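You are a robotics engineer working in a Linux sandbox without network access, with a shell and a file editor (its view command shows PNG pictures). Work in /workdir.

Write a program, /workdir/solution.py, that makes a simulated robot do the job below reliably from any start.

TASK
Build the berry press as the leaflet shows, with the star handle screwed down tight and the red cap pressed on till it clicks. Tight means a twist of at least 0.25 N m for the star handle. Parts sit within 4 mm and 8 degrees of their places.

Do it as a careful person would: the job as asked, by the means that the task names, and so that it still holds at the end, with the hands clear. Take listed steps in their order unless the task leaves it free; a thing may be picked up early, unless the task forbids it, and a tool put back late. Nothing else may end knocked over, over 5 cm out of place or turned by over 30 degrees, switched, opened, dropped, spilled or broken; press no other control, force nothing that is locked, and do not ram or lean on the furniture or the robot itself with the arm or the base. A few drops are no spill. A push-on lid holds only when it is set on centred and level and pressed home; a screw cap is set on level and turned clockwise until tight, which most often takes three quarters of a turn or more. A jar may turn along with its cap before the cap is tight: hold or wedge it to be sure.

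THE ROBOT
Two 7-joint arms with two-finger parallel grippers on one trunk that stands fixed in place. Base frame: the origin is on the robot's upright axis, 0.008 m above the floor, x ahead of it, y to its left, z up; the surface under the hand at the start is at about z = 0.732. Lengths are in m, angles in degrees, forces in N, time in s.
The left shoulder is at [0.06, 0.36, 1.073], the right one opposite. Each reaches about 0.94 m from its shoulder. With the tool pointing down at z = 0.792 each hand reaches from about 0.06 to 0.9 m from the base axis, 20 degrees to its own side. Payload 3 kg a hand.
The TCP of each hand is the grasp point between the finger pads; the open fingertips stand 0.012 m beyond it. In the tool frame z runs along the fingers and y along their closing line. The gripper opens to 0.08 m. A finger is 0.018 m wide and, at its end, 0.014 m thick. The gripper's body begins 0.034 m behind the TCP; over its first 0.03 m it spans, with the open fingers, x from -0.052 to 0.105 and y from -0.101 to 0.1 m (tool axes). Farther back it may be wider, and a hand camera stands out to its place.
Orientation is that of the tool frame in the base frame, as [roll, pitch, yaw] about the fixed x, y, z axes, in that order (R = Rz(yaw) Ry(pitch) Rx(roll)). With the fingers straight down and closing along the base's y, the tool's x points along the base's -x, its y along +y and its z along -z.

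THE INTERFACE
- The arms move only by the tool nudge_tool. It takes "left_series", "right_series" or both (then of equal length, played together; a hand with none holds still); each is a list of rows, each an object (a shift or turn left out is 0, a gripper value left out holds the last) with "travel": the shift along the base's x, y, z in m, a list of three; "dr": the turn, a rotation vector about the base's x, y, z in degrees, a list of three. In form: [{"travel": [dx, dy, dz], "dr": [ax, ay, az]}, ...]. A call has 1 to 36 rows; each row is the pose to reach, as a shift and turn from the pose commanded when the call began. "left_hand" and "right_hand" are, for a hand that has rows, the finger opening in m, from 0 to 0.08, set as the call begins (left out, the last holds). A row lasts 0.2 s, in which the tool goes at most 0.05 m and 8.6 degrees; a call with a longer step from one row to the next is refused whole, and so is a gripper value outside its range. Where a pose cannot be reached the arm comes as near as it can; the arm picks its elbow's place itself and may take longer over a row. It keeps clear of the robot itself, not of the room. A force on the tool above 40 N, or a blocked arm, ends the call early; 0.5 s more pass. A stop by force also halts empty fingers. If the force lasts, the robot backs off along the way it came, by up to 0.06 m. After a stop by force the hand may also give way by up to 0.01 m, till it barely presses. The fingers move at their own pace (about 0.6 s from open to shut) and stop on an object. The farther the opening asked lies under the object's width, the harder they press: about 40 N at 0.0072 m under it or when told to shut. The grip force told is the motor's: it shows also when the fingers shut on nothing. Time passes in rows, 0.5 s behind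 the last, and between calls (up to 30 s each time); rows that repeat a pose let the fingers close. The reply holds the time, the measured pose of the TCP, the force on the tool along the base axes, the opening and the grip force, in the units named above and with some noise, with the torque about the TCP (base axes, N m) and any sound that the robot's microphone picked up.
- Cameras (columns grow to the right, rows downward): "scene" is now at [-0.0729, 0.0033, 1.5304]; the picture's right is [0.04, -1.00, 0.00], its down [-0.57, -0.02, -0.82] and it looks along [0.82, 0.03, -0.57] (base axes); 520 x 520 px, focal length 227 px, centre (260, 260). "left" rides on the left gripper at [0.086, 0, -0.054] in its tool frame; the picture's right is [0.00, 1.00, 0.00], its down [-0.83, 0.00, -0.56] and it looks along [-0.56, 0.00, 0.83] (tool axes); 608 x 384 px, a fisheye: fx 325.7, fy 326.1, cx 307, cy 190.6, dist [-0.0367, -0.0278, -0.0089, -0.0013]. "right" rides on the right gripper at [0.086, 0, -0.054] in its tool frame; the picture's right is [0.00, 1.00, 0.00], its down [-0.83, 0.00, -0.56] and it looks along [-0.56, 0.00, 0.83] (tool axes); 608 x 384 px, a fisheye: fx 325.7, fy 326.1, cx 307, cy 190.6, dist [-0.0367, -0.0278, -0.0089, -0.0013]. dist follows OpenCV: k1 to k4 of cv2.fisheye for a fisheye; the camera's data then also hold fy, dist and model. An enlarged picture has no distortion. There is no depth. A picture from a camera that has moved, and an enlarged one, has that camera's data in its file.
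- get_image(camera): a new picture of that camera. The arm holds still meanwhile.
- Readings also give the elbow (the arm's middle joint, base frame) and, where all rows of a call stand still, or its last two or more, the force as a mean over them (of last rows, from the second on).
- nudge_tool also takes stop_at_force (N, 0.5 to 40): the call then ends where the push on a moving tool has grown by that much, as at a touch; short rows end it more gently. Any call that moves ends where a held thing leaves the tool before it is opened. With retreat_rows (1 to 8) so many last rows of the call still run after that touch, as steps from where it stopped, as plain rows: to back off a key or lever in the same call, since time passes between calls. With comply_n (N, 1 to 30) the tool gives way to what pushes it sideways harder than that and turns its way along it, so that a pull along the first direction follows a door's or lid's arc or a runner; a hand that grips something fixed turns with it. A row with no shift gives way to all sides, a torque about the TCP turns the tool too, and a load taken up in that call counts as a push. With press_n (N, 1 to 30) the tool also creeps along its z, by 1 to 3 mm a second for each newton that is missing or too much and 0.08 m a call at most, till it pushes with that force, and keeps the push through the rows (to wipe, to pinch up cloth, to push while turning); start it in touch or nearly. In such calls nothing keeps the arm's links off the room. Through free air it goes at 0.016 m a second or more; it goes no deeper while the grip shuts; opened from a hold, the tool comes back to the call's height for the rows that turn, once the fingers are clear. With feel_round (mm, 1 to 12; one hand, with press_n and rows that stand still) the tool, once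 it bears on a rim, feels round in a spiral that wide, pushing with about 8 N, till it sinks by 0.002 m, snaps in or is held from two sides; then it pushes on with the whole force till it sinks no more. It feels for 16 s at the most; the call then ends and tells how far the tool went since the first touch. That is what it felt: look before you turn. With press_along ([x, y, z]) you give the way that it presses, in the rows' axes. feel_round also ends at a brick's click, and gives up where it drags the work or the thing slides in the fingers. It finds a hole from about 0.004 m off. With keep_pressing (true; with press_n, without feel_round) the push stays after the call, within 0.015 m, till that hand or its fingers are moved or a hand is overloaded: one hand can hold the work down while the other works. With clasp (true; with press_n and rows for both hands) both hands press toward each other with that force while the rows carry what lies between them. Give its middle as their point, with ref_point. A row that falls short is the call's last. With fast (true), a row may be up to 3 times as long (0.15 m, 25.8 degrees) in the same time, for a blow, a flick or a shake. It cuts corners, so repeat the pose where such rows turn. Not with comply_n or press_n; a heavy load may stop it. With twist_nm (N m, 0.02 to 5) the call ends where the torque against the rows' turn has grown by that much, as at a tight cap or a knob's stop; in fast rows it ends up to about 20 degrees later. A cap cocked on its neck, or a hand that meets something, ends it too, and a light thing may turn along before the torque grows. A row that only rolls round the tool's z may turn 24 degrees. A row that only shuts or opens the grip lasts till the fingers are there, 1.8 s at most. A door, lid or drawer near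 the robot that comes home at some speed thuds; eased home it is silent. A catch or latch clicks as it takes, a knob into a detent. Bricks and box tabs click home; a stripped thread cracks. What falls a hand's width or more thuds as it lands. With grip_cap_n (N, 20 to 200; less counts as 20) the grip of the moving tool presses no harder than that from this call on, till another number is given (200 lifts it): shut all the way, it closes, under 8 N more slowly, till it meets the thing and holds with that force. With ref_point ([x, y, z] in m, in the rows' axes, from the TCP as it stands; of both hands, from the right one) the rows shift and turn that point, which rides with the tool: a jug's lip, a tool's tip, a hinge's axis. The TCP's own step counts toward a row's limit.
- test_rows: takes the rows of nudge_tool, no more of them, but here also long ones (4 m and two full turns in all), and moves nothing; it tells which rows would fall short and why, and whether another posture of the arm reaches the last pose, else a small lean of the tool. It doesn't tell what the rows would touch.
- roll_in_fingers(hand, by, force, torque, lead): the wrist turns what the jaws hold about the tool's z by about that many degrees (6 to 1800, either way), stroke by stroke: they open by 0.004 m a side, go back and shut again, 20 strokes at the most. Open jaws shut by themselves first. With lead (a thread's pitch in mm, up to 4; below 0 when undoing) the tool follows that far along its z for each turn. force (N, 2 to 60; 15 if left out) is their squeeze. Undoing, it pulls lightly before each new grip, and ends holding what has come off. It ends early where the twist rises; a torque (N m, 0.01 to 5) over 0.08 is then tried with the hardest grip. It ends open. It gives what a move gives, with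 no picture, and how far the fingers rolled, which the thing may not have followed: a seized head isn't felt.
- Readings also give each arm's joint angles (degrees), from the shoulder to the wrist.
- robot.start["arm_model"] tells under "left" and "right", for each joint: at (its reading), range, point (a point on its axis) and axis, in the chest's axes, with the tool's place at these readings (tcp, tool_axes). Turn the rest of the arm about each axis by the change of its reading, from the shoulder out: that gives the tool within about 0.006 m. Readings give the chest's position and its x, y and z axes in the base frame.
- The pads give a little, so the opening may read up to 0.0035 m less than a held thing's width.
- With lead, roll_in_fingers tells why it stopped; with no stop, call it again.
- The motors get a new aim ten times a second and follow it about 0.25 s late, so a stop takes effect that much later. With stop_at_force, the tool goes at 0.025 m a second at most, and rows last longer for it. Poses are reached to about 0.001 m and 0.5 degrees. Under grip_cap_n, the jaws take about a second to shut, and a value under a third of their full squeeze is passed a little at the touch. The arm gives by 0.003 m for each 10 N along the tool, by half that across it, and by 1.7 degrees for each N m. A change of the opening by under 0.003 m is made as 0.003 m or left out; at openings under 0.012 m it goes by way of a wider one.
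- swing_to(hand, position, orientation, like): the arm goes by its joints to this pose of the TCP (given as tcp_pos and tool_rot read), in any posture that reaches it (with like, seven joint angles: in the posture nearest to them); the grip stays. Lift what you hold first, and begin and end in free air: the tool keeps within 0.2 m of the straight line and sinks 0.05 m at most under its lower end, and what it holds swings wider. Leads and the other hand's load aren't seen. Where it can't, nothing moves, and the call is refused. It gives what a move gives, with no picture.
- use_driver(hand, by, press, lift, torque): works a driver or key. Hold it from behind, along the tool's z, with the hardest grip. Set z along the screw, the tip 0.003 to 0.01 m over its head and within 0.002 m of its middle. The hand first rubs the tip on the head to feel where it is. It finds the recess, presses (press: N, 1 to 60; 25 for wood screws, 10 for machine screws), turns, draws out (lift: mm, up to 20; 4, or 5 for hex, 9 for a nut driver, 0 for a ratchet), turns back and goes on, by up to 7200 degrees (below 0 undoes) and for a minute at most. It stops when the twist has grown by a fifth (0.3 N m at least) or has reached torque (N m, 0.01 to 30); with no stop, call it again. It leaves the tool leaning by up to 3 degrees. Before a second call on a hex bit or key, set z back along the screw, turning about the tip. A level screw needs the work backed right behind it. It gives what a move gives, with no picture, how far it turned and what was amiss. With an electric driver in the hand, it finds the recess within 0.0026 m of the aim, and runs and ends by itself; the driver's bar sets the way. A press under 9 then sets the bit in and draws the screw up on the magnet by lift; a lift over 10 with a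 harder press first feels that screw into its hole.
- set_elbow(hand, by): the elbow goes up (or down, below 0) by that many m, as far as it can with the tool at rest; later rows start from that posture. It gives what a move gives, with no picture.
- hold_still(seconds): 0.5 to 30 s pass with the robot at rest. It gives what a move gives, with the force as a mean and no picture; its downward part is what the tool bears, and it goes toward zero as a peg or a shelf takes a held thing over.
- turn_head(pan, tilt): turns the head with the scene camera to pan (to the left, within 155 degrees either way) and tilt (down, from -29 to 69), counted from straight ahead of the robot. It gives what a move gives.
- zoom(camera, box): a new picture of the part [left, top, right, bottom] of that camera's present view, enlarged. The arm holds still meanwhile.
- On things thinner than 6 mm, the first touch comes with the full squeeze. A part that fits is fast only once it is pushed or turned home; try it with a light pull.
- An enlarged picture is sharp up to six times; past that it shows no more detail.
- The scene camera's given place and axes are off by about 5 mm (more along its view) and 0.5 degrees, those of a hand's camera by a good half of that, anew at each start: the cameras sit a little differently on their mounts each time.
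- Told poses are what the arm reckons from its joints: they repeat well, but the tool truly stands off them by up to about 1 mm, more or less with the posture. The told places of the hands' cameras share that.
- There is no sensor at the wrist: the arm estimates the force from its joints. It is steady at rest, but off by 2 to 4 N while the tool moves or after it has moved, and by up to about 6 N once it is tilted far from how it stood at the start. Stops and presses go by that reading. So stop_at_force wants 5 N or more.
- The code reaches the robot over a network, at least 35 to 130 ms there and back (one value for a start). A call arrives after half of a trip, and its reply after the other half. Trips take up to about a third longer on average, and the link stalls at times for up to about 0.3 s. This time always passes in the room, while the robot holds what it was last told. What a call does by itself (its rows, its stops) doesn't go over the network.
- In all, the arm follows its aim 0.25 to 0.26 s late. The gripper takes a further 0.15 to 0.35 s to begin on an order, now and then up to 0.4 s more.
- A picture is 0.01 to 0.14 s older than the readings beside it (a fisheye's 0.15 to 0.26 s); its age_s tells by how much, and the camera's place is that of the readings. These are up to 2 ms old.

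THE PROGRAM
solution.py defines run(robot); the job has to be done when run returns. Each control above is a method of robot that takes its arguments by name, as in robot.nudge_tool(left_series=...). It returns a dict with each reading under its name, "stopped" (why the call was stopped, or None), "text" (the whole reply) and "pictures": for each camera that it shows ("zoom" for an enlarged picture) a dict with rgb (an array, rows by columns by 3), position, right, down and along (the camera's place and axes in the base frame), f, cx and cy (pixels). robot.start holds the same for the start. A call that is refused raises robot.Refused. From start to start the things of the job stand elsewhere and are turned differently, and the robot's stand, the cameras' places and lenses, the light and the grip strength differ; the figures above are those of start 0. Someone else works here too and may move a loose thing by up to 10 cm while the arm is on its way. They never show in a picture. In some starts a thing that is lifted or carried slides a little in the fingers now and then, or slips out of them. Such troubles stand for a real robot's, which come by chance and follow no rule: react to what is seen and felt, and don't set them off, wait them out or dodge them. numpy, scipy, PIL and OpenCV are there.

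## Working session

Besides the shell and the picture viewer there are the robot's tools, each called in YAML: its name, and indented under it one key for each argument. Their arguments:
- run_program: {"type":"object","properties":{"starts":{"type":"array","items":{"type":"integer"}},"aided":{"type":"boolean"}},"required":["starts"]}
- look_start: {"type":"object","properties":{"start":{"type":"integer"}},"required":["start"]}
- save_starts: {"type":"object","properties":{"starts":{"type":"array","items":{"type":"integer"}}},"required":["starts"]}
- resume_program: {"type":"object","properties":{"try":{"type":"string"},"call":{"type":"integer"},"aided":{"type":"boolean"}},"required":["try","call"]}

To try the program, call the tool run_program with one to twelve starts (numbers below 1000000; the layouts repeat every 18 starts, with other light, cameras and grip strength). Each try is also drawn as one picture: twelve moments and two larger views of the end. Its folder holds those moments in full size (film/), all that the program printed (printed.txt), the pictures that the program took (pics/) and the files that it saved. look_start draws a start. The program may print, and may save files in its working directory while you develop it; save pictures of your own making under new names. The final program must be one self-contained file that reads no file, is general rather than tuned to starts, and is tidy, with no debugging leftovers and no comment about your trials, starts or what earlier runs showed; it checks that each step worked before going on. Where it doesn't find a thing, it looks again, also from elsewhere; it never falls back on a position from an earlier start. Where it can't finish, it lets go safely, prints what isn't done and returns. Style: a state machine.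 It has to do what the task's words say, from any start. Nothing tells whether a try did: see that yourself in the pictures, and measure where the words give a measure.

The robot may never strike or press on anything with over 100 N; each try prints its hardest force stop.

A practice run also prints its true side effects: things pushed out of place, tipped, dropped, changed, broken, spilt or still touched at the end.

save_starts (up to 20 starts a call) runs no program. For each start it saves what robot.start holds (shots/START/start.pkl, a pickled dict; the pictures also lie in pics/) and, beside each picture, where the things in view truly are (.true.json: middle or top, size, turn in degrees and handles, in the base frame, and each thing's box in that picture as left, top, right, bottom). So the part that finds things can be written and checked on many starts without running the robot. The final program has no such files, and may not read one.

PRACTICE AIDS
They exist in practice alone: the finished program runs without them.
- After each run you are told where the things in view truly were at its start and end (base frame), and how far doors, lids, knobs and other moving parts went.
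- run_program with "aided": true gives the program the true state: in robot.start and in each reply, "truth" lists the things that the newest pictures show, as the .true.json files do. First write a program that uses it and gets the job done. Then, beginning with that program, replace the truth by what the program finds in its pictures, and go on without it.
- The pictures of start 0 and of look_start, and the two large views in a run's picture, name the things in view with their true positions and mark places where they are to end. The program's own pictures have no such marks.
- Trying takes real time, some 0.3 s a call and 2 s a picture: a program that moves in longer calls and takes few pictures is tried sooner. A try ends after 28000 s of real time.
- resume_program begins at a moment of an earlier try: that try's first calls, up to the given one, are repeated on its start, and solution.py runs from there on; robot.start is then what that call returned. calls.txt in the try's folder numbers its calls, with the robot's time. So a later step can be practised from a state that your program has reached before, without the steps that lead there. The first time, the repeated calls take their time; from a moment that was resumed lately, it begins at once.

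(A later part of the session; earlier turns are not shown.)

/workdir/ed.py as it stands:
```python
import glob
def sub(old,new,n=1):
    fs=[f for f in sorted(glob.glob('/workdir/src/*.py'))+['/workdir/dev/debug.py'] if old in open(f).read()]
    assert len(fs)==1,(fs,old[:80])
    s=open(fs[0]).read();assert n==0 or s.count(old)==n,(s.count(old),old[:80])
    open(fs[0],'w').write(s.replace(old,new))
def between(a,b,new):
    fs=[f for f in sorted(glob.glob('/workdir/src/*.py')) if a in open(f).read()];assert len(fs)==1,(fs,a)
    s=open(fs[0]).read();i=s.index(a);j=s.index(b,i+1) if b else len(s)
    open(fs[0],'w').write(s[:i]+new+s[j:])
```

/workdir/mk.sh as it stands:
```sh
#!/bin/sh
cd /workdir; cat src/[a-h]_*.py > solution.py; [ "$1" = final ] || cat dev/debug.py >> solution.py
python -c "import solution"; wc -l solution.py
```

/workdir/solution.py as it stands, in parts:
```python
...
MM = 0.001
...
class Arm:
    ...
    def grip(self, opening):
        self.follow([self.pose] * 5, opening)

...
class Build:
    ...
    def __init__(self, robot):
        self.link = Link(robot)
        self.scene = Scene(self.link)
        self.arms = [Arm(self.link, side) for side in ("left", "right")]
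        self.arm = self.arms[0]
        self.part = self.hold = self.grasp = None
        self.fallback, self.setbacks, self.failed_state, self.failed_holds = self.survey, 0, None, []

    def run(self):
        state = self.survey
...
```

```bash
cd /workdir && grep -n "def doubtful_staves" -A14 src/g_scene.py; grep -n -B14 -A30 'carry: the spacer is not' runs/068_start522/printed.txt | cut -c1-200; grep -n -B14 -A24 'red cap caught' runs/068_start532/printed.txt | cut -c1-200
```

```text
191:    def doubtful_staves(self, view):
192-        """The staves whose tops, seen from above the green pan, are much less brown than the others."""
193-        staves = [part for part in self.mounted() if part.kind is STAVE]
194-        top = MM * lattice(range(-3, 4), range(-8, 9, 2), [44])
195-        colours = np.array([view.colours(carry(self.pan.pose @ stave.seat, top)) for stave in staves])
196-        browns = np.percentile(colours @ (1, -1, 0), 70, axis=1)
197-        return [stave for stave, brown in zip(staves, browns) if brown < np.median(browns) - 0.04]
198-
199-    def free_seats(self, part):
200-        """The seats for a part in which no other one was seen, those far from the rack first."""
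201-        others = [Thing(other.shape, other.last_seen if other.pose is None else other.pose)
202-                  for other in self.parts if other.kind is part.kind and other is not part]
203-        core = 0.7 * part.shape.skin
204-        seats = [seat for seat in part.kind.seats
205-                 if all(other.gap(carry(self.pan.pose @ seat, core)).min() > 2 * MM for other in others)]
264-660.2 # 396 INSERT pressing plate r [ 40  32   0  95 -57  58 -67] w 0.0274 cpu 89 cost 2.74 lift 34 hold -1
265-673.0 # 400 INSPECT pressing plate r [ 41  38  -2  94 -58  55 -63] w 0.0353 cpu 89 
266-      #406 fit pan v2 q0.75 moved [ 0.3 -0.8  0.1] [0.  0.  0.1] tilt 0/0 err [ 0.1 -0.3  0.2]
267-      #406 fit pan v2 q0.57 moved [ 0.5 -0.7  0. ] [0.  0.  0.9] tilt 0/0 err [0.5 3.8 0.2]
268-      #406 fit pan v2 q0.76 moved [ 0.4 -0.8  0.1] [0.  0.  0.3] tilt 0/0 err [ 0.2 -0.3  0.2]
269-      #406 fit pan v2 q0.76 moved [ 0.4 -0.7  0.1] [  0.    0.  -19.5] tilt 0/0 err [ 0.2 -0.2  0.2]
270-      #406 fit plate v2 q0.56 moved [-0.1  0.4 -9.3] [ 0.8 -0.7 -0. ] tilt 1/0 err [ 0.6 -0.4  0.9]
271-      misfit [0.8 0.7 0.7] hoop d1@225 z75 t0 plate d1@225 z51 t0 | -4 0 0 -2 -2 0 0 0
272-678.2 # 406 APPROACH spacer r [ 45  47   2  74 -53  67 -69] w 0.0801 cpu 93 
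273-      #409 fit block v1 q0.85 moved [-4.2  1.4  2. ] [ 1.6  1.4 -2.4] tilt 16/16 err [ 0.1  0.7 -0.1]
274-      #412 fit block v2 q0.87 moved [-0.4 -0.1  0.9] [ 0.  -0.8 -0.2] tilt 16/16 err [-0.3  0.6  0.7]
275-691.6 # 412 PICK spacer r [ 12  35 -12 106 -22  62 -54] w 0.0739 cpu 95 cost 0.15 lift 0 hold 0
276-    699.6 # 416 nudge_tool ['stopped in row 7 (right hand): the held thing left the tool'] [0.6251, -0.4121, 0.8234] [-3.1, 0.3, -1.4] 0.0224
277-699.6 # 416 CARRY spacer r [ 12  35 -11 108 -23  60 -53] w 0.0224 cpu 95 
278:carry: the spacer is not in the fingers
279-699.6 # 416 RECOVER spacer r [ 12  35 -11 108 -23  60 -53] w 0.0224 cpu 95 
280-701.0 # 417 PUT_ASIDE spacer r [ 12  30 -11 108 -23  64 -55] w 0.0 cpu 95 
281-    712.4 # 421 nudge_tool ['stopped in row 5 (right hand): the force on the tool changed by as much as was asked'] [0.4689, -0.158, 0.7632] [-1.8, 0.1, -0.2] 0.0
282-put_aside: the spacer had to be laid down
283-715.5 # 423 RECOVER spacer r [ 29  26   2 123 -16  62 -27] w 0.0059 cpu 95 
284-718.9 # 425 FIND spacer r [ 28  20   3 124 -15  67 -29] w 0.0129 cpu 95 
285-      #445 fit block v2 q0.56 moved [-0.4  1.3  1.2] [-1.9  1.6 -4.2] tilt 77/16 err [-67.1 409.7  10.5]
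286-      #460 fit block v2 q0.70 moved [ 0.6 -1.8  0.7] [ 1.2 -0.9 -0.3] tilt 16/16 err [ 0.6 -0.4  0.2]
287-      #460 fit block v2 q0.72 moved [ 0.6 -1.7 -4. ] [-24.3 -15.2  -3.3] tilt 17/16 err [ 0.6 -0.3  0.1]
288-      #484 fit block v2 q0.56 moved [13.4  3.9  4.7] [-3.1 17.4 -1.5] tilt 78/16 err [264.4  88.1   7.9]
289-936.9 # 510 APPROACH spacer l [  2  13  -6 127 -78  16 -80] w 0.0795 cpu 168 
290-      #515 fit block v1 q0.92 moved [-1.  -0.1  0.3] [-0.9 -1.1 -0.3] tilt 16/16 err [-0.3 -0.4  0.5]
291-    962.7 # 516 set_elbow [] [0.5917, -0.3369, 0.8541] [-2.2, 0.6, -0.7] 0.0798
292-      #519 fit block v2 q0.93 moved [-0.1  0.   0.3] [-0.3  0.2  0.1] tilt 16/16 err [-0.4 -0.4  0.8]
293-965.1 # 519 PICK spacer r [-12  39  14  97 -30  78 -40] w 0.0739 cpu 171 cost 0.14 lift 0 hold 0
294-973.5 # 523 CARRY spacer r [-11  40  14  98 -30  76 -38] w 0.0454 cpu 171 
295-      #524 fit block v1 q0.95 moved [0.2 0.4 0.1] [-0.  -0.1 -0. ] tilt 16/16 err [-0.9 -0.4  1.2]
296-      #524 fit block v1 q0.93 moved [ 0.1  0.5 -0. ] [-0.1 -0.5 -0.1] tilt 16/16 err [-0.8 -0.3  1.3]
297-      #524 fit block v1 q0.93 moved [ 0.2  0.6 -0. ] [-0.4 -0.5  0.1] tilt 16/16 err [-0.9 -0.2  1.3]
298-      #527 fit block v1 q0.91 moved [-0.   0.1 -0. ] [ 0. -0.  0.] tilt 0/0 err [ 0.7 -0.7  1.1]
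299-      #527 fit block v1 q0.90 moved [-0.3  0.1  0.1] [-0.  -0.2 -0. ] tilt 0/0 err [ 0.6 -0.6  0.8]
300-      #527 fit block v1 q0.88 moved [-0.1  0.1  0. ] [-0.1 -0.3  0. ] tilt 0/0 err [ 0.6 -0.7  1. ]
301-      #527 fit pan v1 q0.82 moved [ 0.3 -0.1  0. ] [-0.  0. -0.] tilt 0/0 err [0.3 0.1 0.2]
302-981.0 # 528 INSERT spacer r [ 22  42  28  82 -65  82 -57] w 0.0454 cpu 172 cost 0.85 lift 2 hold -1
303-993.2 # 532 INSPECT spacer r [ 23  45  26  83 -66  78 -54] w 0.0535 cpu 172 
304-      #538 fit pan v2 q0.81 moved [ 0.  -0.3  0.1] [ 0.  -0.  -0.2] tilt 0/0 err [ 0.3 -0.2  0.3]
305-      #538 fit block v2 q0.88 moved [-0.2  0.6 -0.1] [-0.5  0.1 -0. ] tilt 0/0 err [ 0.4 -0.2  0.7]
306-      misfit [0.8 0.4 0.2] hoop d1@169 z75 t0 plate d1@225 z51 t0 block d1@169 z94 t0 | -4 0 0 0 0 0 0 -0
307-997.9 # 538 APPROACH washer r [ 32  58  25  61 -66  86 -59] w 0.0801 cpu 176 
308-      #541 fit washer v1 q0.82 moved [-1.4  0.1 -0.1] [-4.2 -1.5 -0. ] tilt 2/0 err [-0.4  0.2 -0. ]
322-      #479 fit pan v1 q0.46 moved [-1.5  0.9  0.2] [-0. -0. -0.] tilt 0/0 err [-2.   0.4  0.2]
323-      #479 fit pan v1 q0.44 moved [-1.  -1.4  0. ] [ 0.  0. -0.] tilt 0/0 err [-5.6 -1.5  0. ]
324-      #479 fit pan v1 q0.42 moved [-1.7  2.2  0. ] [-0. -0. -0.] tilt 0/0 err [-2.2  1.6 -0. ]
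325-      #479 fit pan v1 q0.41 moved [-1.9  1.4 -0. ] [ 0. -0. -0.] tilt 0/0 err [ 1.7  1.8 -0.1]
326-    1006.0 # 480 set_elbow [] [0.7315, 0.0474, 0.9357] [4.1, 5.6, 1.7] 0.0173
327-      #494 fit cap v1 q0.94 moved [-0.1 -0.2 -0. ] [ 0.   0.1 -0. ] tilt 0/4 err [-0.9  1.2 -0.3]
328-      #494 fit cap v1 q0.91 moved [-0.6 -0.3  0.5] [ 0.3  4.5 -0.2] tilt 5/4 err [-0.9  0.5 -0.1]
329-      #494 fit cap v1 q0.92 moved [-0.8 -0.3  0.6] [2.3 4.5 0. ] tilt 5/4 err [-1.   0.3  0. ]
330-      #494 fit pan v1 q0.70 moved [ 1.  -0.1  0. ] [ 0.  0. -0.] tilt 0/0 err [-0.5 -0.4 -0. ]
331-      #494 fit pan v1 q0.60 moved [ 0.8 -0.5 -0. ] [ 0. -0.  0.] tilt 0/0 err [-4.8 -0.3 -0.1]
332-      #494 fit pan v1 q0.70 moved [ 1.  -0.2  0.1] [ 0.  -0.  -0.1] tilt 0/0 err [-0.5 -0.4  0. ]
333-      #494 fit pan v1 q0.60 moved [ 1.  -0.5  0.1] [ 0.  -0.   0.1] tilt 0/0 err [ 3.6  0.2 -0. ]
334-1022.3 # 495 INSERT red cap l [   3   42   14   92   75   55 -125] w 0.0173 cpu 97 cost 0.70 lift 3 hold -1
335-    1024.1 # 496 nudge_tool ['stopped in row 6 (left hand): the force on the tool changed by as much as was asked'] [0.7319, 0.0479, 0.9226] [4.0, 5.6, 2.6] 0.0173
336:insert: the red cap caught on its way down
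337-1025.2 # 497 RECOVER red cap l [   3   42   15   91   74   56 -125] w 0.0173 cpu 97 
338-1026.6 # 498 CARRY red cap l [   3   37   15   92   73   57 -121] w 0.0173 cpu 97 
339-      #499 fit cap v1 q0.96 moved [-0.3  0.1  0.1] [-0.   0.1  0. ] tilt 0/3 err [-0.7  0.8 -0.8]
340-      #499 fit cap v1 q0.96 moved [-0.8  0.1  0.7] [-0.1  4.  -0. ] tilt 4/3 err [-0.7  0.  -0.5]
341-      #499 fit cap v1 q0.94 moved [-1.2  0.4  0.9] [-2.4  4.3 -1.1] tilt 4/3 err [-0.4 -0.3 -0.3]
342-      #502 fit cap v1 q0.94 moved [ 0.2 -0.1  0.1] [ 0.   0.2 -0. ] tilt 0/3 err [-1.   0.8 -0.7]
343-      #502 fit cap v1 q0.94 moved [ 0.1 -0.1  0.4] [ 0.1  4.5 -0.2] tilt 4/3 err [-1.   0.5 -0.7]
344-      #502 fit cap v1 q0.94 moved [-0.1 -0.1  0.4] [ 0.6  4.6 -0.5] tilt 5/3 err [-1.   0.4 -0.6]
345-      #502 fit pan v1 q0.75 moved [-0.7 -0.3 -0.1] [ 0. -0.  0.] tilt 0/0 err [-1.2 -0.6 -0.1]
346-      #502 fit pan v1 q0.76 moved [-0.7  0.  -0. ] [ 0. -0. -0.] tilt 0/0 err [-5.4  0.1 -0.1]
347-      #502 fit pan v1 q0.75 moved [-0.8 -0.4 -0. ] [ 0. -0. -0.] tilt 0/0 err [-1.3 -0.8 -0.1]
348-      #502 fit pan v1 q0.73 moved [-0.8 -0.1 -0. ] [ 0. -0. -0.] tilt 0/0 err [ 2.8  0.4 -0.1]
349-1031.5 # 503 INSERT red cap l [   3   42   15   92   74   55 -125] w 0.0173 cpu 98 cost 0.70 lift 3 hold -1
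350-1037.2 # 506 INSPECT red cap l [   2   38   15   92   72   56 -121] w 0.0252 cpu 98 
351-      #512 fit pan v2 q0.20 moved [0.5 0.4 0. ] [-0.  0.  0.] tilt 0/0 err [-0.7 -0.2 -0.1]
352-      #512 fit pan v2 q0.24 moved [6.1 7.7 1.1] [ 0. -0.  0.] tilt 0/0 err [0.8 7.5 1. ]
353-      #512 fit pan v2 q0.33 moved [6.1 7.7 1. ] [ 0. -0. -0.] tilt 0/0 err [4.9 7.1 0.9]
354-      #512 fit pan v2 q0.19 moved [6.1 7.7 0.8] [ 0. -0. -0.] tilt 0/0 err [8.9 8.  0.7]
355-      #512 fit cap v2 q0.88 moved [ 0.6  0.5 -1.7] [ 1.  -0.   3.9] tilt 1/0 err [-0.4  0.8 -0.6]
356-      #512 fit cap v2 q0.86 moved [ 0.  -0.2  0. ] [ 0.  -0.2 -0. ] tilt 1/0 err [-0.4  0.6 -0.6]
357-      misfit [1.4 0.5 1.2] hoop d1@107 z75 t0 plate d1@176 z51 t0 block d0@174 z94 t0 washer d1@176 z121 t0 handle d0@174 z138 t0 cap d0@174 z169 t0 | -0 0 0 0 0 0 -1 -0
358-1042.3 # 512 PRESS red cap l [   0   31   15  105   76   57 -128] w 0.0799 cpu 101 
359-    1066.3 # 527 nudge_tool ['heard: snap'] [0.7312, 0.0411, 0.9324] [-3.3, 3.4, 21.4] 0.0
360-      #534 fit pan v2 q0.78 moved [ 0.9  0.3 -0. ] [0.  0.  0.3] tilt 0/0 err [-0.3 -0.3 -0.2]
```

```bash
cd /workdir && grep -n -B14 -A14 'pick: the hand met' runs/068_start522/printed.txt | cut -c1-220
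```

```text
171-      #267 fit pan v1 q0.85 moved [0.2 0.3 0.2] [-0.  -0.   0.1] tilt 0/0 err [1.1 0.3 0.6]
172-436.1 # 268 INSERT stave l [ 18  31   9 111 -81  23 -76] w 0.009 cpu 52 cost 1.03 lift 1 hold -1
173-442.6 # 271 INSPECT stave l [ 18  28  10 112 -77  24 -80] w 0.016 cpu 52 
174-      #277 fit pan v2 q0.87 moved [-0.1 -0.2 -0. ] [ 0.   0.  -0.1] tilt 0/0 err [1.  0.2 0.6]
175-      #277 fit stave v2 q0.92 moved [-0.2  0.3 -0.2] [ 0.5 -0.2 -0.1] tilt 0/0 err [1.2 0.7 0.7]
176-      misfit [0.5 0.1 0.5] | 0 -0 -0 0 0 0 0 0
177-447.9 # 277 COUNT_STAVES hoop l [ 16  18   8 125 -83  20 -74] w 0.0795 cpu 54 
178-      #283 fit pan v1 q0.84 moved [-0.6 -0.4 -0. ] [ 0.  -0.  -0.1] tilt 0/0 err [ 0.4 -0.2  0.6]
179-count: [66, 65, 69, 63, 68, 57, 72, 57] eye [ -3.6  -0.  418.7] doubt 0
180-462.0 # 283 APPROACH hoop r [24 25 -5 87 39 70 80] w 0.0801 cpu 55 
181-      #286 fit hoop v1 q0.89 moved [-1.  -0.1  2.5] [-0.6 -1.2  0. ] tilt 1/0 err [ 1.  -0.2  1.3]
182-      #289 fit hoop v2 q0.89 moved [ 0.3  0.3 -0.3] [ 0.  -0.4  0. ] tilt 1/0 err [1.3 0.1 1. ]
183-473.6 # 289 PICK hoop r [12 43 -7 96 57 66 44] w 0.0319 cpu 58 cost 0.33 lift 0 hold 4
184-    477.5 # 291 nudge_tool ['stopped in row 9 (right hand): the force on the tool changed by as much as was asked'] [0.681, -0.1832, 0.7875] [1.1, 1.4, 0.0] 0.0179
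185:pick: the hand met something on its way to the hoop
186-477.5 # 291 RECOVER hoop r [11 47 -6 94 58 63 42] w 0.0179 cpu 58 
187-480.8 # 293 FIND hoop r [11 41 -7 97 56 65 44] w 0.0249 cpu 58 
188-485.6 # 306 COUNT_STAVES hoop r [  1 -30 -21 147 -12  62 -12] w 0.0249 cpu 60 
189-      #309 fit pan v1 q0.74 moved [ 0.4  0.7 -0. ] [ 0.  0. -0.] tilt 0/0 err [0.2 0.8 0.5]
190-      #309 fit pan v1 q0.63 moved [ 0.6  0.7 -0. ] [0.  0.  0.2] tilt 0/0 err [0.6 5.  0.5]
191-      #309 fit pan v1 q0.74 moved [ 0.5  0.8 -0. ] [ 0.  -0.  -0.2] tilt 0/0 err [0.3 1.  0.5]
192-      #309 fit pan v1 q0.70 moved [ 0.5  0.9 -0. ] [  0.   -0.  -18.4] tilt 0/0 err [0.3 0.7 0.5]
193-count: [50, 54, 56, 54, 52, 42, 60, 41] eye [ 59.1  25.  411. ] doubt 0
194-494.6 # 309 APPROACH hoop r [ 33  31   5  75 -23  78 -78] w 0.0798 cpu 63 
195-      #312 fit hoop v1 q0.84 moved [ 0.3 -0.9  0.1] [ 1.1  0.6 -0. ] tilt 0/0 err [-0.5  0.   1.4]
196-      #315 fit hoop v2 q0.83 moved [-0.1 -0.1  0.2] [ 0.6 -0.2  0. ] tilt 1/0 err [-0.5 -0.1  1.6]
197-507.2 # 315 PICK hoop r [ 29  40  -8 103 -50  57 -48] w 0.0325 cpu 65 cost 0.37 lift 0 hold 0
198-515.9 # 319 CARRY hoop r [ 28  41  -8 102 -50  56 -47] w 0.0042 cpu 65 
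199-      #320 fit hoop v1 q0.87 moved [1.5 0.4 2.2] [-0.4  0.2  0.1] tilt 0/0 err [ 0.4 -0.2  1.7]
```

```bash
cd /workdir && cat src/f_arm.py
```

```text
# ------------------------------------------------------------------- the arms

FOREARM_RADIUS = 0.055
WIDE_OPEN = 0.08
HALF_OPEN = 0.056
FINGERTIP = 0.012
SLOW = 0.012    # a row short enough for the arm to stop in time if it meets something
CAMERA_LEAN = 34.2
CAMERA_MOUNT = shift(0.086, 0, -0.054) @ turn("y", -CAMERA_LEAN) @ turn("z", 90)


class Trouble(Exception):
    """A step did not work out."""


class Obstacles:
    """What an arm has to keep clear of."""

    def __init__(self, bench, things):
        self.bench, self.things = bench, things
        self.points = np.vstack([thing.skin for thing in things] + [bench.place])

    def gap(self, body, graze=0.0):
        """The least gap to a thing that moves; it may come nearer to the bench by `graze`."""
        return min(body.gap(self.points).min(), self.bench.gap(body.skin).min() + graze)

    def forearm_gap(self, balls):
        return min(cdist(balls, self.points).min(), self.bench.gap(balls, 0.15).min()) - FOREARM_RADIUS


class Link:
    """The robot and its latest readings."""

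    def __init__(self, robot):
        self.robot, self.readings, self.sounds = robot, dict(robot.start), []

    def call(self, control, **arguments):
        try:
            reply = getattr(self.robot, control)(**arguments)
        except self.robot.Refused as refusal:
            raise Trouble(f"{control} was refused: {refusal}") from refusal
        self.readings.update(reply)
        self.sounds += [row for row in reply["text"].splitlines() if row.startswith("heard")]
        return reply


@dataclass
class Stance:
    """A pose of a tool that is in reach and has room."""
    cost: float = np.inf
    tool: np.ndarray = None
    joints: np.ndarray = None
    lift: float = 0.0       # by how much it had to be raised for that

    def __bool__(self):
        return self.tool is not None


class Arm:
    def __init__(self, link, side):
        self.link, self.side = link, side
        chest = shift(*link.readings["chest position"])
        chest[:3, :3] = np.array(link.readings["chest axes"]).T
        self.linkage = Linkage(link.readings["arm_model"][side], chest)
        self.home = shift(0.42, 0.5 if side == "left" else -0.5, 1.07) @ leaning(180, 0)
        self.mount = Thing(None, np.eye(4))
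        self.load = None  # what it holds, with its pose in the tool frame

    def reading(self, name):
        return np.array(self.link.readings[f"{self.side}_{name}"], float)

    @property
    def pose(self):
        return shift(*self.reading("tcp_pos")) @ turn("xyz", self.reading("tool_rot"))

    @property
    def joints(self):
        return np.radians(self.reading("joint angles"))

    @property
    def opening(self):
        return float(self.reading("width"))

    @property
    def hand(self):
        return Thing(hand_shape(round(self.opening / MM)), self.pose)

    def grips(self, width):
        return max(width - 4.5 * MM, 1.5 * MM) < self.opening < width + 2.5 * MM

    def view(self):
        return View(self.link.call("get_image", camera=self.side)["pictures"][self.side], self.mount, self.hand)

    def gap(self, obstacles, tool, joints, opening, load=None, graze=0.0):
        """The room that the arm, and its load, would have in a pose."""
        gap = obstacles.gap(Thing(hand_shape(round(opening / MM)), tool), graze)
        if gap > 0 and load:
            gap = min(gap, obstacles.gap(Thing(load.shape, tool @ load.pose)))
        if gap > 0:
            gap = min(gap, obstacles.forearm_gap(self.linkage.forearm(joints)) - 6 * MM)
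        return gap

    def stance(self, tools, opening, obstacles, lifts, hover, limit=np.inf):
        """The easiest of some poses to come down to from `hover` above, raised as little as need be."""
        best = Stance(limit)
        hand = hand_shape(round(opening / MM))
        tools = [tool for tool in tools
                 if tool[2, 2] < -0.25 and obstacles.gap(Thing(hand, raised(tool, lifts[-1])), graze=MM) > 1.5 * MM]
        if not tools:
            return Stance()
        postures, strains = self.linkage.solve(tools + [raised(tool, hover) for tool in tools])
        costs = (strains + 0.04 * norm(postures - self.joints, axis=1)).reshape(2, -1).max(0)
        costs += [min(1.2 * norm(change(self.pose, tool)[1]), 0.3) for tool in tools]
        for index in np.argsort(costs):
            if costs[index] >= best.cost:
                break
            for lift in lifts[::-1]:
                tool = raised(tools[index], lift)
                if self.gap(obstacles, tool, postures[index], opening, graze=MM) < 1.5 * MM:
                    break
                room = self.gap(obstacles, tool, postures[index], opening, graze=0.02)
                cost = costs[index] + 60 * (lift - lifts[0]) + 0.5 * np.exp(-room / 0.008)
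                if cost < best.cost:
                    best = Stance(cost, tool, postures[index], lift)
        return best or Stance()

    def rows(self, poses):
        rows, spin, start = [], np.zeros(3), self.pose
        for pose in poses:
            travel, short = change(start, pose)
            spin = min(short, short - 2 * np.pi * unit(short), key=lambda way: norm(way - spin))
            rows.append({"travel": travel.tolist(), "dr": np.degrees(spin).tolist()})
        return {f"{self.side}_series": rows}

    def reaches(self, poses):
        some = poses[::-(len(poses) // 36 + 1)][::-1]
        return "every row is in reach" in self.link.call("test_rows", **self.rows(some))["text"]

    def is_at(self, pose, slack=0.005):
        travel, spin = change(self.pose, pose)
        return norm(travel) + 0.05 * norm(spin) < slack

    def follow(self, poses, opening=None, **options):
        """Go through the poses, till something stops the arm. Gives the last reply."""
        if opening is not None:
            options[f"{self.side}_hand"] = float(np.clip(opening, 0, WIDE_OPEN))
        for first in range(0, len(poses), 30):
            stretch = poses[first:first + 30]
            reply = self.link.call("nudge_tool", **self.rows(stretch), **options)
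            if reply["stopped"] or not self.is_at(stretch[-1]):
                break
        return reply

    def move(self, goal, opening=None, step=0.03, **options):
        """Go straight to a pose and settle there."""
        return self.follow(through([self.pose, goal], step) + [goal] * 2, opening, **options)

    def lower(self, goal, force=9):
        """Go gently to a pose. Tells how far from it a touch has stopped the tool."""
        stopped = self.move(goal, step=0.003, stop_at_force=force)["stopped"]
        return norm(change(self.pose, goal)[0]) if stopped or not self.is_at(goal) else 0.0

    def grip(self, opening):
        self.follow([self.pose] * 5, opening)

    def back_off(self):
        if not self.load:
            self.grip(self.opening + 0.007)
        self.move(raised(self.pose, np.clip(self.home[2, 3] - self.pose[2, 3], 0, 0.05)))

    def raise_elbow(self):
        """Long moves let the elbow sink; all plans count on it being up."""
        _, (points,), _ = self.linkage.forward(self.linkage.solve([self.pose], self.joints)[0])
        sag = float(points[3, 2] - self.reading("elbow")[2])
        if sag > 0.03:
            self.link.call("set_elbow", hand=self.side, by=sag)

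    def ways(self, goal, joints, obstacles, opening):
        """Paths up, across and down to a pose that keep clear of everything, the lowest first."""
        start = self.pose
        for height in max(start[2, 3], goal[2, 3]) + np.arange(0, 0.3, 0.025):
            first, last = raised(start, height - start[2, 3]), raised(goal, height - goal[2, 3])
            (before,), _ = self.linkage.solve([first], self.joints)
            (after,), _ = self.linkage.solve([last], joints)
            postures = spaced(before, after, 0.1)
            tools = self.linkage.forward(postures)[0]
            straight = np.linspace(first[:3, 3], last[:3, 3], len(tools))
            for across in [placed(*pair) for pair in zip(tools, straight)], list(tools):
                if all(self.gap(obstacles, *state, opening, self.load) > 0.015 for state in zip(across, postures)):
                    yield through([start, first]) + through([first, *across[1:-1], last]) + through([last, goal], SLOW)

    def travel(self, goal, joints, obstacles, opening=None):
        """Go to a pose, in a posture like the given one, over whatever is in between."""
        self.raise_elbow()
        widest = max(self.opening, opening or 0)
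        for way in islice(self.ways(goal, joints, obstacles, widest), 6):
            if self.reaches(way):
                stopped = self.follow(way + [goal] * 2, opening)["stopped"]
                break
        else:
            stopped = self.swing(goal, joints, obstacles) or self.move(goal, opening, SLOW)["stopped"]
        if stopped or not self.is_at(goal):
            raise Trouble(f"the {self.side} hand did not arrive: {stopped or 'it fell short'}")

    def swing(self, goal, joints, obstacles):
        """Change the posture by stages, high above the work, and end above a pose. Tells what stopped the arm."""
        height = max(obstacles.bench.place[2] + 0.36, goal[2, 3])
        self.move(raised(self.pose, max(0, height - self.pose[2, 3])))
        stages = spaced(self.joints, joints, 1.0)[1:]
        for stage, tool in zip(stages, self.linkage.forward(stages)[0]):
            (posture,), _ = self.linkage.solve([raised(tool, height - tool[2, 3])], stage)
            (tool,), _, _ = self.linkage.forward(posture[None])
            reply = self.link.call(
                "swing_to", hand=self.side, position=tool[:3, 3].tolist(), like=np.degrees(posture).tolist(),
                orientation=Rotation.from_matrix(tool[:3, :3]).as_euler("xyz", degrees=True).tolist())
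            if reply["stopped"]:
                return reply["stopped"]
        return None

    def go_home(self, obstacles):
        if not self.is_at(self.home):
            self.travel(self.home, self.linkage.solve([self.home])[0][0], obstacles)

    def go_look(self, target, distance, like, obstacles, asides=(0,)):
        """Bring the camera to where it sees a point, turned much like a given pose.

        The point is seen at one of the angles `asides` to the right of the picture's middle.
        """
        tools, costs = [], []
        turned = [like] + [leaning(*angles) for angles in product(range(0, 360, 30), (0, 20, 40, 60))]
        for tool, side, farther in product(turned, asides, (0, 0.04, 0.09)):
            camera = tool @ CAMERA_MOUNT @ turn("y", side)
            eye = target - (distance + farther) * camera[:3, 2]
            tools.append(nudged(tool, eye - camera[:3, 3]))
            hidden = any(thing.hides(target[None], eye)[0] for thing in obstacles.things)
            costs.append(2 * norm(change(like, tool)[1]) + 10 * farther + 5 * hidden)
        postures, strains = self.linkage.solve(np.array(tools))
        for index in np.argsort(costs + strains)[:np.isfinite(strains).sum()]:
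            if self.gap(obstacles, tools[index], postures[index], WIDE_OPEN, self.load) > 0.02:
                return self.travel(tools[index], postures[index], obstacles, None if self.load else WIDE_OPEN)
        raise Trouble(f"the {self.side} hand finds no place to look from")
```

```bash
cd /workdir && cat src/g_scene.py; sed -n 1,30p src/a_head.py
```

```text
# ------------------------------------------------------------------ the scene

class Scene:
    """Where the board, the pan and the parts are. A part that is lost or held has no pose."""

    TILE = 88   # an enlarged picture of so many pixels is still sharp

    def __init__(self, link):
        self.link, self.mount = link, Thing(None, np.eye(4))
        self.bench, self.rack = Thing(Shape(BOARD, TABLE, BEHIND_BOARD)), Thing(RACK)
        self.pan = Part(PAN.shape, kind=PAN)
        self.parts = [Part(kind.shape, kind=kind) for kind in [STAVE] * 8 + [HOOP, PLATE, SPACER, WASHER, HANDLE, CAP]]

    @property
    def middle(self):
        """The middle of the work: the pan, or till that is found the middle of what the arms can reach."""
        return np.array([0.7, 0, 0.745]) if self.pan.pose is None else self.pan.place

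    def first(self, kind):
        return next(part for part in self.parts if part.kind is kind)

    def mounted(self):
        return [part for part in self.parts if part.mounted]

    def things(self, *apart):
        return [thing for thing in (self.rack, self.pan, *self.parts) if thing.pose is not None and thing not in apart]

    def obstacles(self, *apart):
        return Obstacles(self.bench, self.things(*apart))

    def glance(self):
        return View(self.link.call("get_image", camera="scene")["pictures"]["scene"], self.mount)

    def overview(self):
        """The head camera's view of the work, put together from enlarged pictures."""
        whole = self.glance()
        corners = np.vstack([lattice((0.36, 1.02), (-0.66, 0.66), [0.73]), [0.9, 0, 0.95]])
        corners = whole.project(corners + [0, self.middle[1], 0])
        count = np.minimum(np.ceil(np.ptp(corners, axis=0) / self.TILE), whole.corner // self.TILE).astype(int)
        first = (corners.min(0) + corners.max(0) - count * self.TILE) / 2
        left, top = np.clip(first, 0, whole.corner - count * self.TILE).astype(int).tolist()
        tiles = [[self.link.call("zoom", camera="scene", box=[x, y, x + self.TILE, y + self.TILE])["pictures"]["zoom"]
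                  for x in range(left, left + count[0] * self.TILE, self.TILE)]
                 for y in range(top, top + count[1] * self.TILE, self.TILE)]
        rgb = np.vstack([np.hstack([tile["rgb"] for tile in row]) for row in tiles])
        return View({**tiles[0][0], "rgb": rgb}, self.mount)

    def find_pan(self, view):
        known = self.pan.pose is not None
        spots = self.middle + lattice(spaced(-0.26, 0.26, 0.005), spaced(-0.45, 0.45, 0.005), [0])
        found = Thing(PAN.shape, next(likely_poses([view], PAN.shape, facing((0, 15, 30)), spots, 1)))
        share = fit(Doubt(found, (5, 5, 1), (0.01, 0.01, 8)), [view], [])
        if (share if known else locate(found, view, [])) < PAN.clarity:
            raise Trouble("the pan is not to be seen")
        self.move_pan(found.pose)
        self.orient_pan([view])

    def orient_pan(self, views, headings=range(0, 360, 45)):
        """The slots look alike; the spout and the posts tell which way round the pan stands."""
        def shown(pose):
            return sum(agreement(Thing(SPOUT_AND_POSTS, pose), [view], []) for view in views)
        self.move_pan(max((self.pan.pose @ turned for turned in facing(headings)), key=shown))

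    def move_pan(self, pose):
        for part in self.mounted():
            part.pose = pose @ inv(self.pan.pose) @ part.pose
        self.pan.pose = pose

    def track_pan(self, views, hidden_by=()):
        """Correct the pan's pose, by more where it fits poorly. Tells whether the pan is still there."""
        found, others = Thing(PAN.shape, self.pan.pose), [*self.things(self.pan), *hidden_by]
        shares = {found: fit(Doubt(found, (2, 2, 0.5), (0.01, 0.01, 1)), views, others)}
        if shares[found] < 0.8:
            for trial in (Thing(PAN.shape, self.pan.pose @ turned) for turned in facing((-20, 0, 20))):
                shares[trial] = fit(Doubt(trial, (10, 10, 0.5), (0.01, 0.01, 7)), views, others) - 0.08
        found = max(shares, key=shares.get)
        if shares[found] > PAN.clarity:
            self.move_pan(found.pose)
        return shares[found] > PAN.clarity

    def find_board(self, view):
        spots = self.pan.place + lattice(*[spaced(-0.18, 0.18, 0.006)] * 2, [0])
        lies = facing(range(-24, 25, 2))
        boards = [Thing(BOARD_WITH_STAVES, pose) for pose in likely_poses([view], BOARD_WITH_STAVES, lies, spots, 2)]
        shares = [fit(Doubt(board, (4, 4, 0.2), (0.01, 0.01, 1)), [view], [self.pan]) for board in boards]
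        if max(shares) < 0.5:
            raise Trouble("the board with the staves is not to be seen")
        self.bench.pose = self.rack.pose = boards[np.argmax(shares)].pose
        for stave, holder in zip(self.parts, HOLDERS):
            stave.pose = self.rack.pose @ holder

    def find_leaflet(self, views):
        """The leaflet stands behind the board. Unless it is found, the arms keep out of all that room."""
        spots = carry(self.bench.pose, lattice(spaced(0.21, 0.36, 0.004), spaced(-0.4, 0, 0.004), [-9 * MM]))
        lies = facing(bearing(self.bench.pose[:3, 0]) + np.arange(-12, 13))
        leaflet = Thing(LEAFLET, next(likely_poses(views, LEAFLET, lies, spots, 1)))
        if fit(Doubt(leaflet, (4, 4, 0.2), (0.01, 0.01, 1)), views, []) > 0.55:
            room = Block(1.035 * LEAFLET_CORNERS, inv(self.bench.pose) @ leaflet.pose @ shift(-0.01))
            self.bench.shape = Shape(BOARD, TABLE, room)

    def align_rack(self, part):
        """A stave that was measured in its holder tells more exactly where the rack is."""
        off = min((part.place - carry(self.rack.pose, holder[:3, 3]) for holder in HOLDERS), key=norm)
        if norm(off) < 10 * MM:
            self.rack.pose = nudged(self.rack.pose, 0.75 * off)

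    def stands(self, kind):
        """Free places to put a part down, in groups: upright, tipped so that it falls upright, and lying.

        A stave only stands in the rack. All else goes on the table before the board.
        """
        obstacles = self.obstacles(self.rack)
        for tilt in (0, -90) if kind is STAVE else (0, 25, -90):
            poses = [shift(-0.21, y, -9 * MM) @ grounded(kind.shape, turn("zyz", (roll, tilt, heading)))
                     for y, heading, roll in product((0, -0.14, 0.14), (-45, 45), (0, 90) if kind is STAVE else [0])]
            if kind is STAVE and not tilt:
                poses = HOLDERS
            stands = [Thing(kind.shape, self.rack.pose @ pose) for pose in poses]
            yield [stand.pose for stand in stands if obstacles.gap(stand, graze=0.03) > 0.01]

    def spots(self, views, step):
        """Points of the board and the table that the views show."""
        spots = lattice(spaced(-0.36, 0.3, step), spaced(-0.53, 0.53, step), [0.0])
        spots = spots[self.bench.shape.gap(spots + [-0.01, 0, MM]) > 0]
        spots[:, 2] -= TABLE.gap(spots) * (BOARD.gap(spots) > MM)
        spots = carry(self.bench.pose, spots)
        return spots[np.all([view.shows(spots) & (view.scale(spots) > 700) for view in views], 0)]

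    def lost(self, kind):
        return [part for part in self.parts if part.kind is kind and part.pose is None]

    def is_credible(self, kind, trial, views):
        """Whether a part can be where it seems to be. The leaflet's print may look like anything."""
        rays = [(view.eye, trial.place - view.eye) for view in views]
        behind = np.array([eye + ray * (self.bench.place[2] + MM - eye[2]) / ray[2] for eye, ray in rays])
        core = (trial.skin + trial.place) / 2
        return (all(norm(thing.place - trial.place) > 0.012 for thing in self.things())
                and trial.gap(self.obstacles(self.rack).points).min() > -3.5 * MM
                and (self.bench.gap(behind).min() > 0 or self.bench.gap(trial.skin + 0.03 * UP).min() > 0.02)
                and (kind is not CAP or all(view.shows_red(core).mean() > 0.4 for view in views)))

    def search(self, kind, views, lies, spots, known, guesses=()):
        """Look for the lost parts of a kind near some guesses, and on spots where no known thing shows.

        Gives the hunches that were too weak to go by, with their shares.
        """
        if kind is CAP:
            rough, spots = views, spots[np.all([view.shows_red(spots + 9 * MM * UP) for view in views], 0)]
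        else:
            rough = [view.without(known) for view in views]
        poses = [*guesses, *(part.last_seen for part in self.lost(kind) if part.last_seen is not None)]
        poses += likely_poses(rough, kind.shape, lies, spots, 4 ** len(views)) if len(spots) else ()
        shares, hunches, spin = {}, {}, 3 ** len(views) if kind is HOOP else 12
        for trial in (Thing(kind.shape, pose) for pose in poses):
            shares[trial] = fit(Doubt(trial, (4, 4, 2 * len(views)), spin), views, self.things())
        for trial in sorted(shares, key=shares.get, reverse=True):
            sunk = -Thing(GROUND, self.bench.pose).gap(trial.skin).min(initial=0)
            if self.lost(kind) and sunk < 5.5 * MM and self.is_credible(kind, trial, views):
                trial.pose = nudged(trial.pose, sunk * unit(views[0].eye - trial.place))
                if shares[trial] > kind.clarity + 0.08:
                    self.lost(kind)[0].pose = trial.pose
                elif shares[trial] > 0.85 * kind.clarity:
                    hunches[trial] = shares[trial]
        return hunches

    def search_nearby(self, kind, views, point):
        """Look round a point for parts that lie any way up, also on the rack, the pan or their seats."""
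        spots = self.spots(views, 5.5 * MM)
        spots = spots[norm((spots - point)[:, :2], axis=1) < 0.2]
        on_rack = spots[self.rack.gap(spots) < 0.025] + 0.011 * UP
        under_pan = spots[norm(spots - self.pan.place, axis=1) < 0.09]
        on_pan = np.vstack([under_pan + height * UP for height in (0.012, 0.027)])
        heights = [0] if kind is STAVE else [kind.proud, kind.drop / 2]
        seats = [raised(self.pan.pose @ seat, height) for seat, height in product(kind.seats, heights) if len(on_pan)]
        known = self.things(self.rack, self.pan)
        return self.search(kind, views, any_rests(kind), np.vstack([spots, on_rack, on_pan]), known, seats)

    def take_stock(self, view, apart=None):
        """See which loose parts are still where they were, and look for the others upright."""
        loose = [part for part in self.parts if not part.mounted and part is not apart]
        for part in loose:
            if part.pose is not None:
                trial, others = Thing(part.shape, part.pose), self.things(part)
                if len(view.edges(trial, others)) > 40 and fit(Doubt(trial, 2, 1), [view], others) < 0.5:
                    part.lose(part.pose)
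        for part in sorted(loose, key=lambda part: -part.shape.size):
            if part.pose is None and part.kind is not STAVE:
                upright = [grounded(part.shape, pose) for pose in facing(range(0, 360 // len(part.kind.turns), 20))]
                self.search(part.kind, [view], upright, self.spots([view], 4 * MM), self.things())

    def doubtful_staves(self, view):
        """The staves whose tops, seen from above the green pan, are much less brown than the others."""
        staves = [part for part in self.mounted() if part.kind is STAVE]
        top = MM * lattice(range(-3, 4), range(-8, 9, 2), [44])
        colours = np.array([view.colours(carry(self.pan.pose @ stave.seat, top)) for stave in staves])
        browns = np.percentile(colours @ (1, -1, 0), 70, axis=1)
        return [stave for stave, brown in zip(staves, browns) if brown < np.median(browns) - 0.04]

    def free_seats(self, part):
        """The seats for a part in which no other one was seen, those far from the rack first."""
        others = [Thing(other.shape, other.last_seen if other.pose is None else other.pose)
                  for other in self.parts if other.kind is part.kind and other is not part]
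        core = 0.7 * part.shape.skin
        seats = [seat for seat in part.kind.seats
                 if all(other.gap(carry(self.pan.pose @ seat, core)).min() > 2 * MM for other in others)]
        return sorted(seats, key=lambda seat: (inv(self.rack.pose) @ self.pan.pose @ seat)[:2, 3] @ (-0.2, 1))

    def nearest_seat(self, part):
        return min(part.kind.seats, key=lambda seat: norm(carry(self.pan.pose, seat[:3, 3]) - part.place))

    def misfit(self, part):
        """How far a part is beside and above its seat, and by how much it leans."""
        off = inv(self.pan.pose @ self.nearest_seat(part)) @ part.pose
        lean = min(angle((off @ turned)[:3, 2], UP) for turned in part.kind.turns)
        return norm(off[:2, 3]), off[2, 3], lean

    def is_over_pan(self, part):
        return norm((part.place - self.pan.place)[:2]) < PAN.shape.high[0]

    def is_on(self, part):
        """Whether a part is near enough to its seat for the work to go on."""
        limits = {HOOP: (10 * MM, 35 * MM, 20), PLATE: (3.5 * MM, 45 * MM, 7)}
        return all(np.less(self.misfit(part), limits.get(part.kind, (3.5 * MM, part.kind.proud + 3 * MM, 7))))


"""Build the berry press: staves, hoop, plate, spacer, washer, star handle, cap.

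Every part is known by its shape. The head camera finds it roughly and a hand
camera fits the shape to the picture's edges: where the part lies, how it sits
in the fingers, and whether it ended in its place. Grips and paths are chosen
against the arms' reach and a model of everything seen so far. The class Build
at the end is the state machine. Lengths are in m, angles in degrees, and poses
are 4 x 4 matrices in the base frame unless said otherwise.
"""
from copy import copy
from dataclasses import dataclass
from functools import cache, partial
from itertools import combinations, islice, product

import cv2
import numpy as np
from numpy.linalg import inv, norm
from scipy.spatial import ConvexHull, KDTree
from scipy.spatial.distance import cdist
from scipy.spatial.transform import Rotation

MM = 0.001
UP = np.array([0.0, 0.0, 1.0])


# --------------------------------------------------------------------- poses

def shift(x=0.0, y=0.0, z=0.0):
    pose = np.eye(4)
    pose[:3, 3] = x, y, z
```

```bash
cd /workdir && cat > /tmp/e.py <<'EOF'
from ed import *
sub('''        arm = self.arm
        if arm.load and arm.opening < 1.5 * MM:
''','''        arm = self.arm
        if arm.load:
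            arm.grip(0)
        if arm.load and arm.opening < 1.5 * MM:
''')
EOF
PYTHONPATH=. python /tmp/e.py && ./mk.sh && grep -n "def recover" -A16 solution.py
```

```text
1938 solution.py
1820:    def recover(self):
1821-        """Get the hand clear, and take the work up again."""
1822-        arm = self.arm
1823-        if arm.load:
1824-            arm.grip(0)
1825-        if arm.load and arm.opening < 1.5 * MM:
1826-            self.part.lose(arm.pose @ arm.load.pose)
1827-            arm.load = None
1828-        arm.back_off()
1829-        if not arm.load:
1830-            return self.fallback
1831-        if self.failed_state == self.park or not arm.grips(self.hold.width):
1832-            return self.put_aside
1833-        return self.carry if self.setbacks % 3 else self.park
1834-
1835-    def let_go(self):
1836-        """Lower what the hand still holds till it touches, and open the fingers."""
```

run_program:
  starts: [533,534,535,536,537,538,539,540,541,542,543,544]
  aided: true

```text
start 533: the simulator could not run this start; take another

start 534: the simulator could not run this start; take another

start 535: the simulator could not run this start; take another

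start 536: the simulator could not run this start; take another

start 537: the simulator could not run this start; take another

start 538: the simulator could not run this start; take another

start 539: the simulator could not run this start; take another

start 540: the simulator could not run this start; take another

start 541: the simulator could not run this start; take another

start 542: the simulator could not run this start; take another

start 543: the simulator could not run this start; take another

start 544: the simulator could not run this start; take another
```

```bash
cd /workdir; df -h . /tmp; free -m; du -sh runs shots; ls runs | tail -15; ps aux --sort=-%cpu | head -8
```

```text
Filesystem      Size  Used Avail Use% Mounted on
/dev/vda        252G   11G   71G  14% /
/dev/vda        252G   11G   71G  14% /
               total        used        free      shared  buff/cache   available
Mem:            3984         430        3192          13         650        3554
Swap:              0           0           0
9.1G	runs
271M	shots
068_start530
068_start531
068_start532
069_start533
069_start534
069_start535
069_start536
069_start537
069_start538
069_start539
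069_start540
069_start541
069_start542
069_start543
069_start544
USER       PID %CPU %MEM    VSZ   RSS TTY      STAT START   TIME COMMAND
root         1  0.4  0.3  68544 15584 ?        S<Ll 00:06   6:09 /process_api --firecracker-init --addr 0.0.0.0:2024 --max-ws-buffer-size 32768 --block-local-connections --log-vsock-port 5002 --control-vsock-port 5001 --listen-vsock-port 2024 --tcp-readiness-only --auth-required
root     16366  0.4  0.0      0     0 ?        I    21:51   0:19 [kdamond.0]
root     16898  0.0  0.0      0     0 ?        I    22:45   0:01 [kworker/1:2-virtio_vsock]
root     17006  0.0  0.0      0     0 ?        I    23:01   0:00 [kworker/0:1-virtio_vsock]
root     16772  0.0  0.0      0     0 ?        I    22:44   0:00 [kworker/0:0-virtio_vsock]
root        51  0.0  0.0      0     0 ?        S    00:06   0:23 [kswapd0]
```

```bash
cd /workdir && for d in runs/069_*; do echo $d $(ls $d) $(ls $d/pics 2>/dev/null | wc -l); done; tail -3 runs/069_start533/*.txt 2>/dev/null | cut -c1-200
```

```text
runs/069_start533 pics printed.txt solution.py 250
runs/069_start534 pics printed.txt solution.py 264
runs/069_start535 pics printed.txt solution.py 274
runs/069_start536 pics printed.txt solution.py 252
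runs/069_start537 pics printed.txt solution.py 278
runs/069_start538 pics printed.txt solution.py 284
runs/069_start539 pics printed.txt solution.py 264
runs/069_start540 pics printed.txt solution.py 246
runs/069_start541 pics printed.txt solution.py 260
runs/069_start542 pics printed.txt solution.py 224
runs/069_start543 pics printed.txt solution.py 258
runs/069_start544 pics printed.txt solution.py 252
      #462 fit handle v2 q0.81 moved [-0.5 -0.4  0.7] [-1.1  0.6  0.4] tilt 1/0 err [-0.8 -1.4  1.3]
      misfit [0.7 9.2 1.3] hoop d1@71 z76 t1 plate d2@317 z51 t0 block d0@8 z94 t0 washer d1@279 z121 t0 handle d0@8 z147 t0 | 0 -0 0 0 0 0 -2 1
875.4 # 462 SCREW star handle r [ 31  42  13  86 -74  32 -89] w 0.08 cpu 130 
```

```bash
cd /workdir && for d in runs/069_*; do echo == $d $(grep -E '^[0-9.]+ # [0-9]+ [A-Z_]+' $d/printed.txt | tail -1 | cut -c1-40); grep -E '^[a-z_]+: |Not done|Traceback|built' $d/printed.txt | grep -v '^count:' | cut -c1-150; done
```

```text
== runs/069_start533 875.4 # 462 SCREW star handle r [ 31 42
== runs/069_start534 803.0 # 453 APPROACH star handle r [-11
carry: the right hand did not arrive: stopped in row 4 (right hand): the held thing left the tool; the commanded pose is now the measured one
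== runs/069_start535 830.4 # 469 SCREW star handle r [ 36 37
approach: the spacer is not where it should be
== runs/069_start536 789.8 # 408 COUNT_STAVES pressing plate
carry: the left hand did not arrive: stopped in row 3 (left hand): the held thing left the tool; the commanded pose is now the measured one
park: the stave needs another grip
== runs/069_start537 660.9 # 346 CARRY stave l [ 12 55 37
carry: the stave is not in the fingers
carry: the left hand did not arrive: stopped in row 7 (left hand): the held thing left the tool; the commanded pose is now the measured one
park: there is no place to stand the stave
put_aside: the stave had to be laid down
== runs/069_start538 868.8 # 478 SCREW star handle r [15 32 1
approach: the washer is not where it should be
== runs/069_start539 810.5 # 434 APPROACH washer l [ 28 39
carry: the left hand did not arrive: stopped in row 4 (left hand): the held thing left the tool; the commanded pose is now the measured one
== runs/069_start540 815.5 # 441 SCREW star handle r [ 9 23
== runs/069_start541 822.3 # 426 APPROACH spacer r [ -2 30
carry: the right hand did not arrive: stopped in row 10 (right hand): the held thing left the tool; the commanded pose is now the measured one
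== runs/069_start542 641.7 # 339 FIND stave l [ 11 34 0
carry: the left hand did not arrive: stopped in row 8 (left hand): the held thing left the tool; the commanded pose is now the measured one
pick: the stave is not in the fingers
carry: the left hand did not arrive: stopped in row 6 (left hand): the held thing left the tool; the commanded pose is now the measured one
== runs/069_start543 860.2 # 461 SCREW star handle r [ 39 58
== runs/069_start544 801.5 # 419 INSPECT pressing plate r [25
carry: the stave is not in the fingers
carry: the stave could not be lined up with its seat
```

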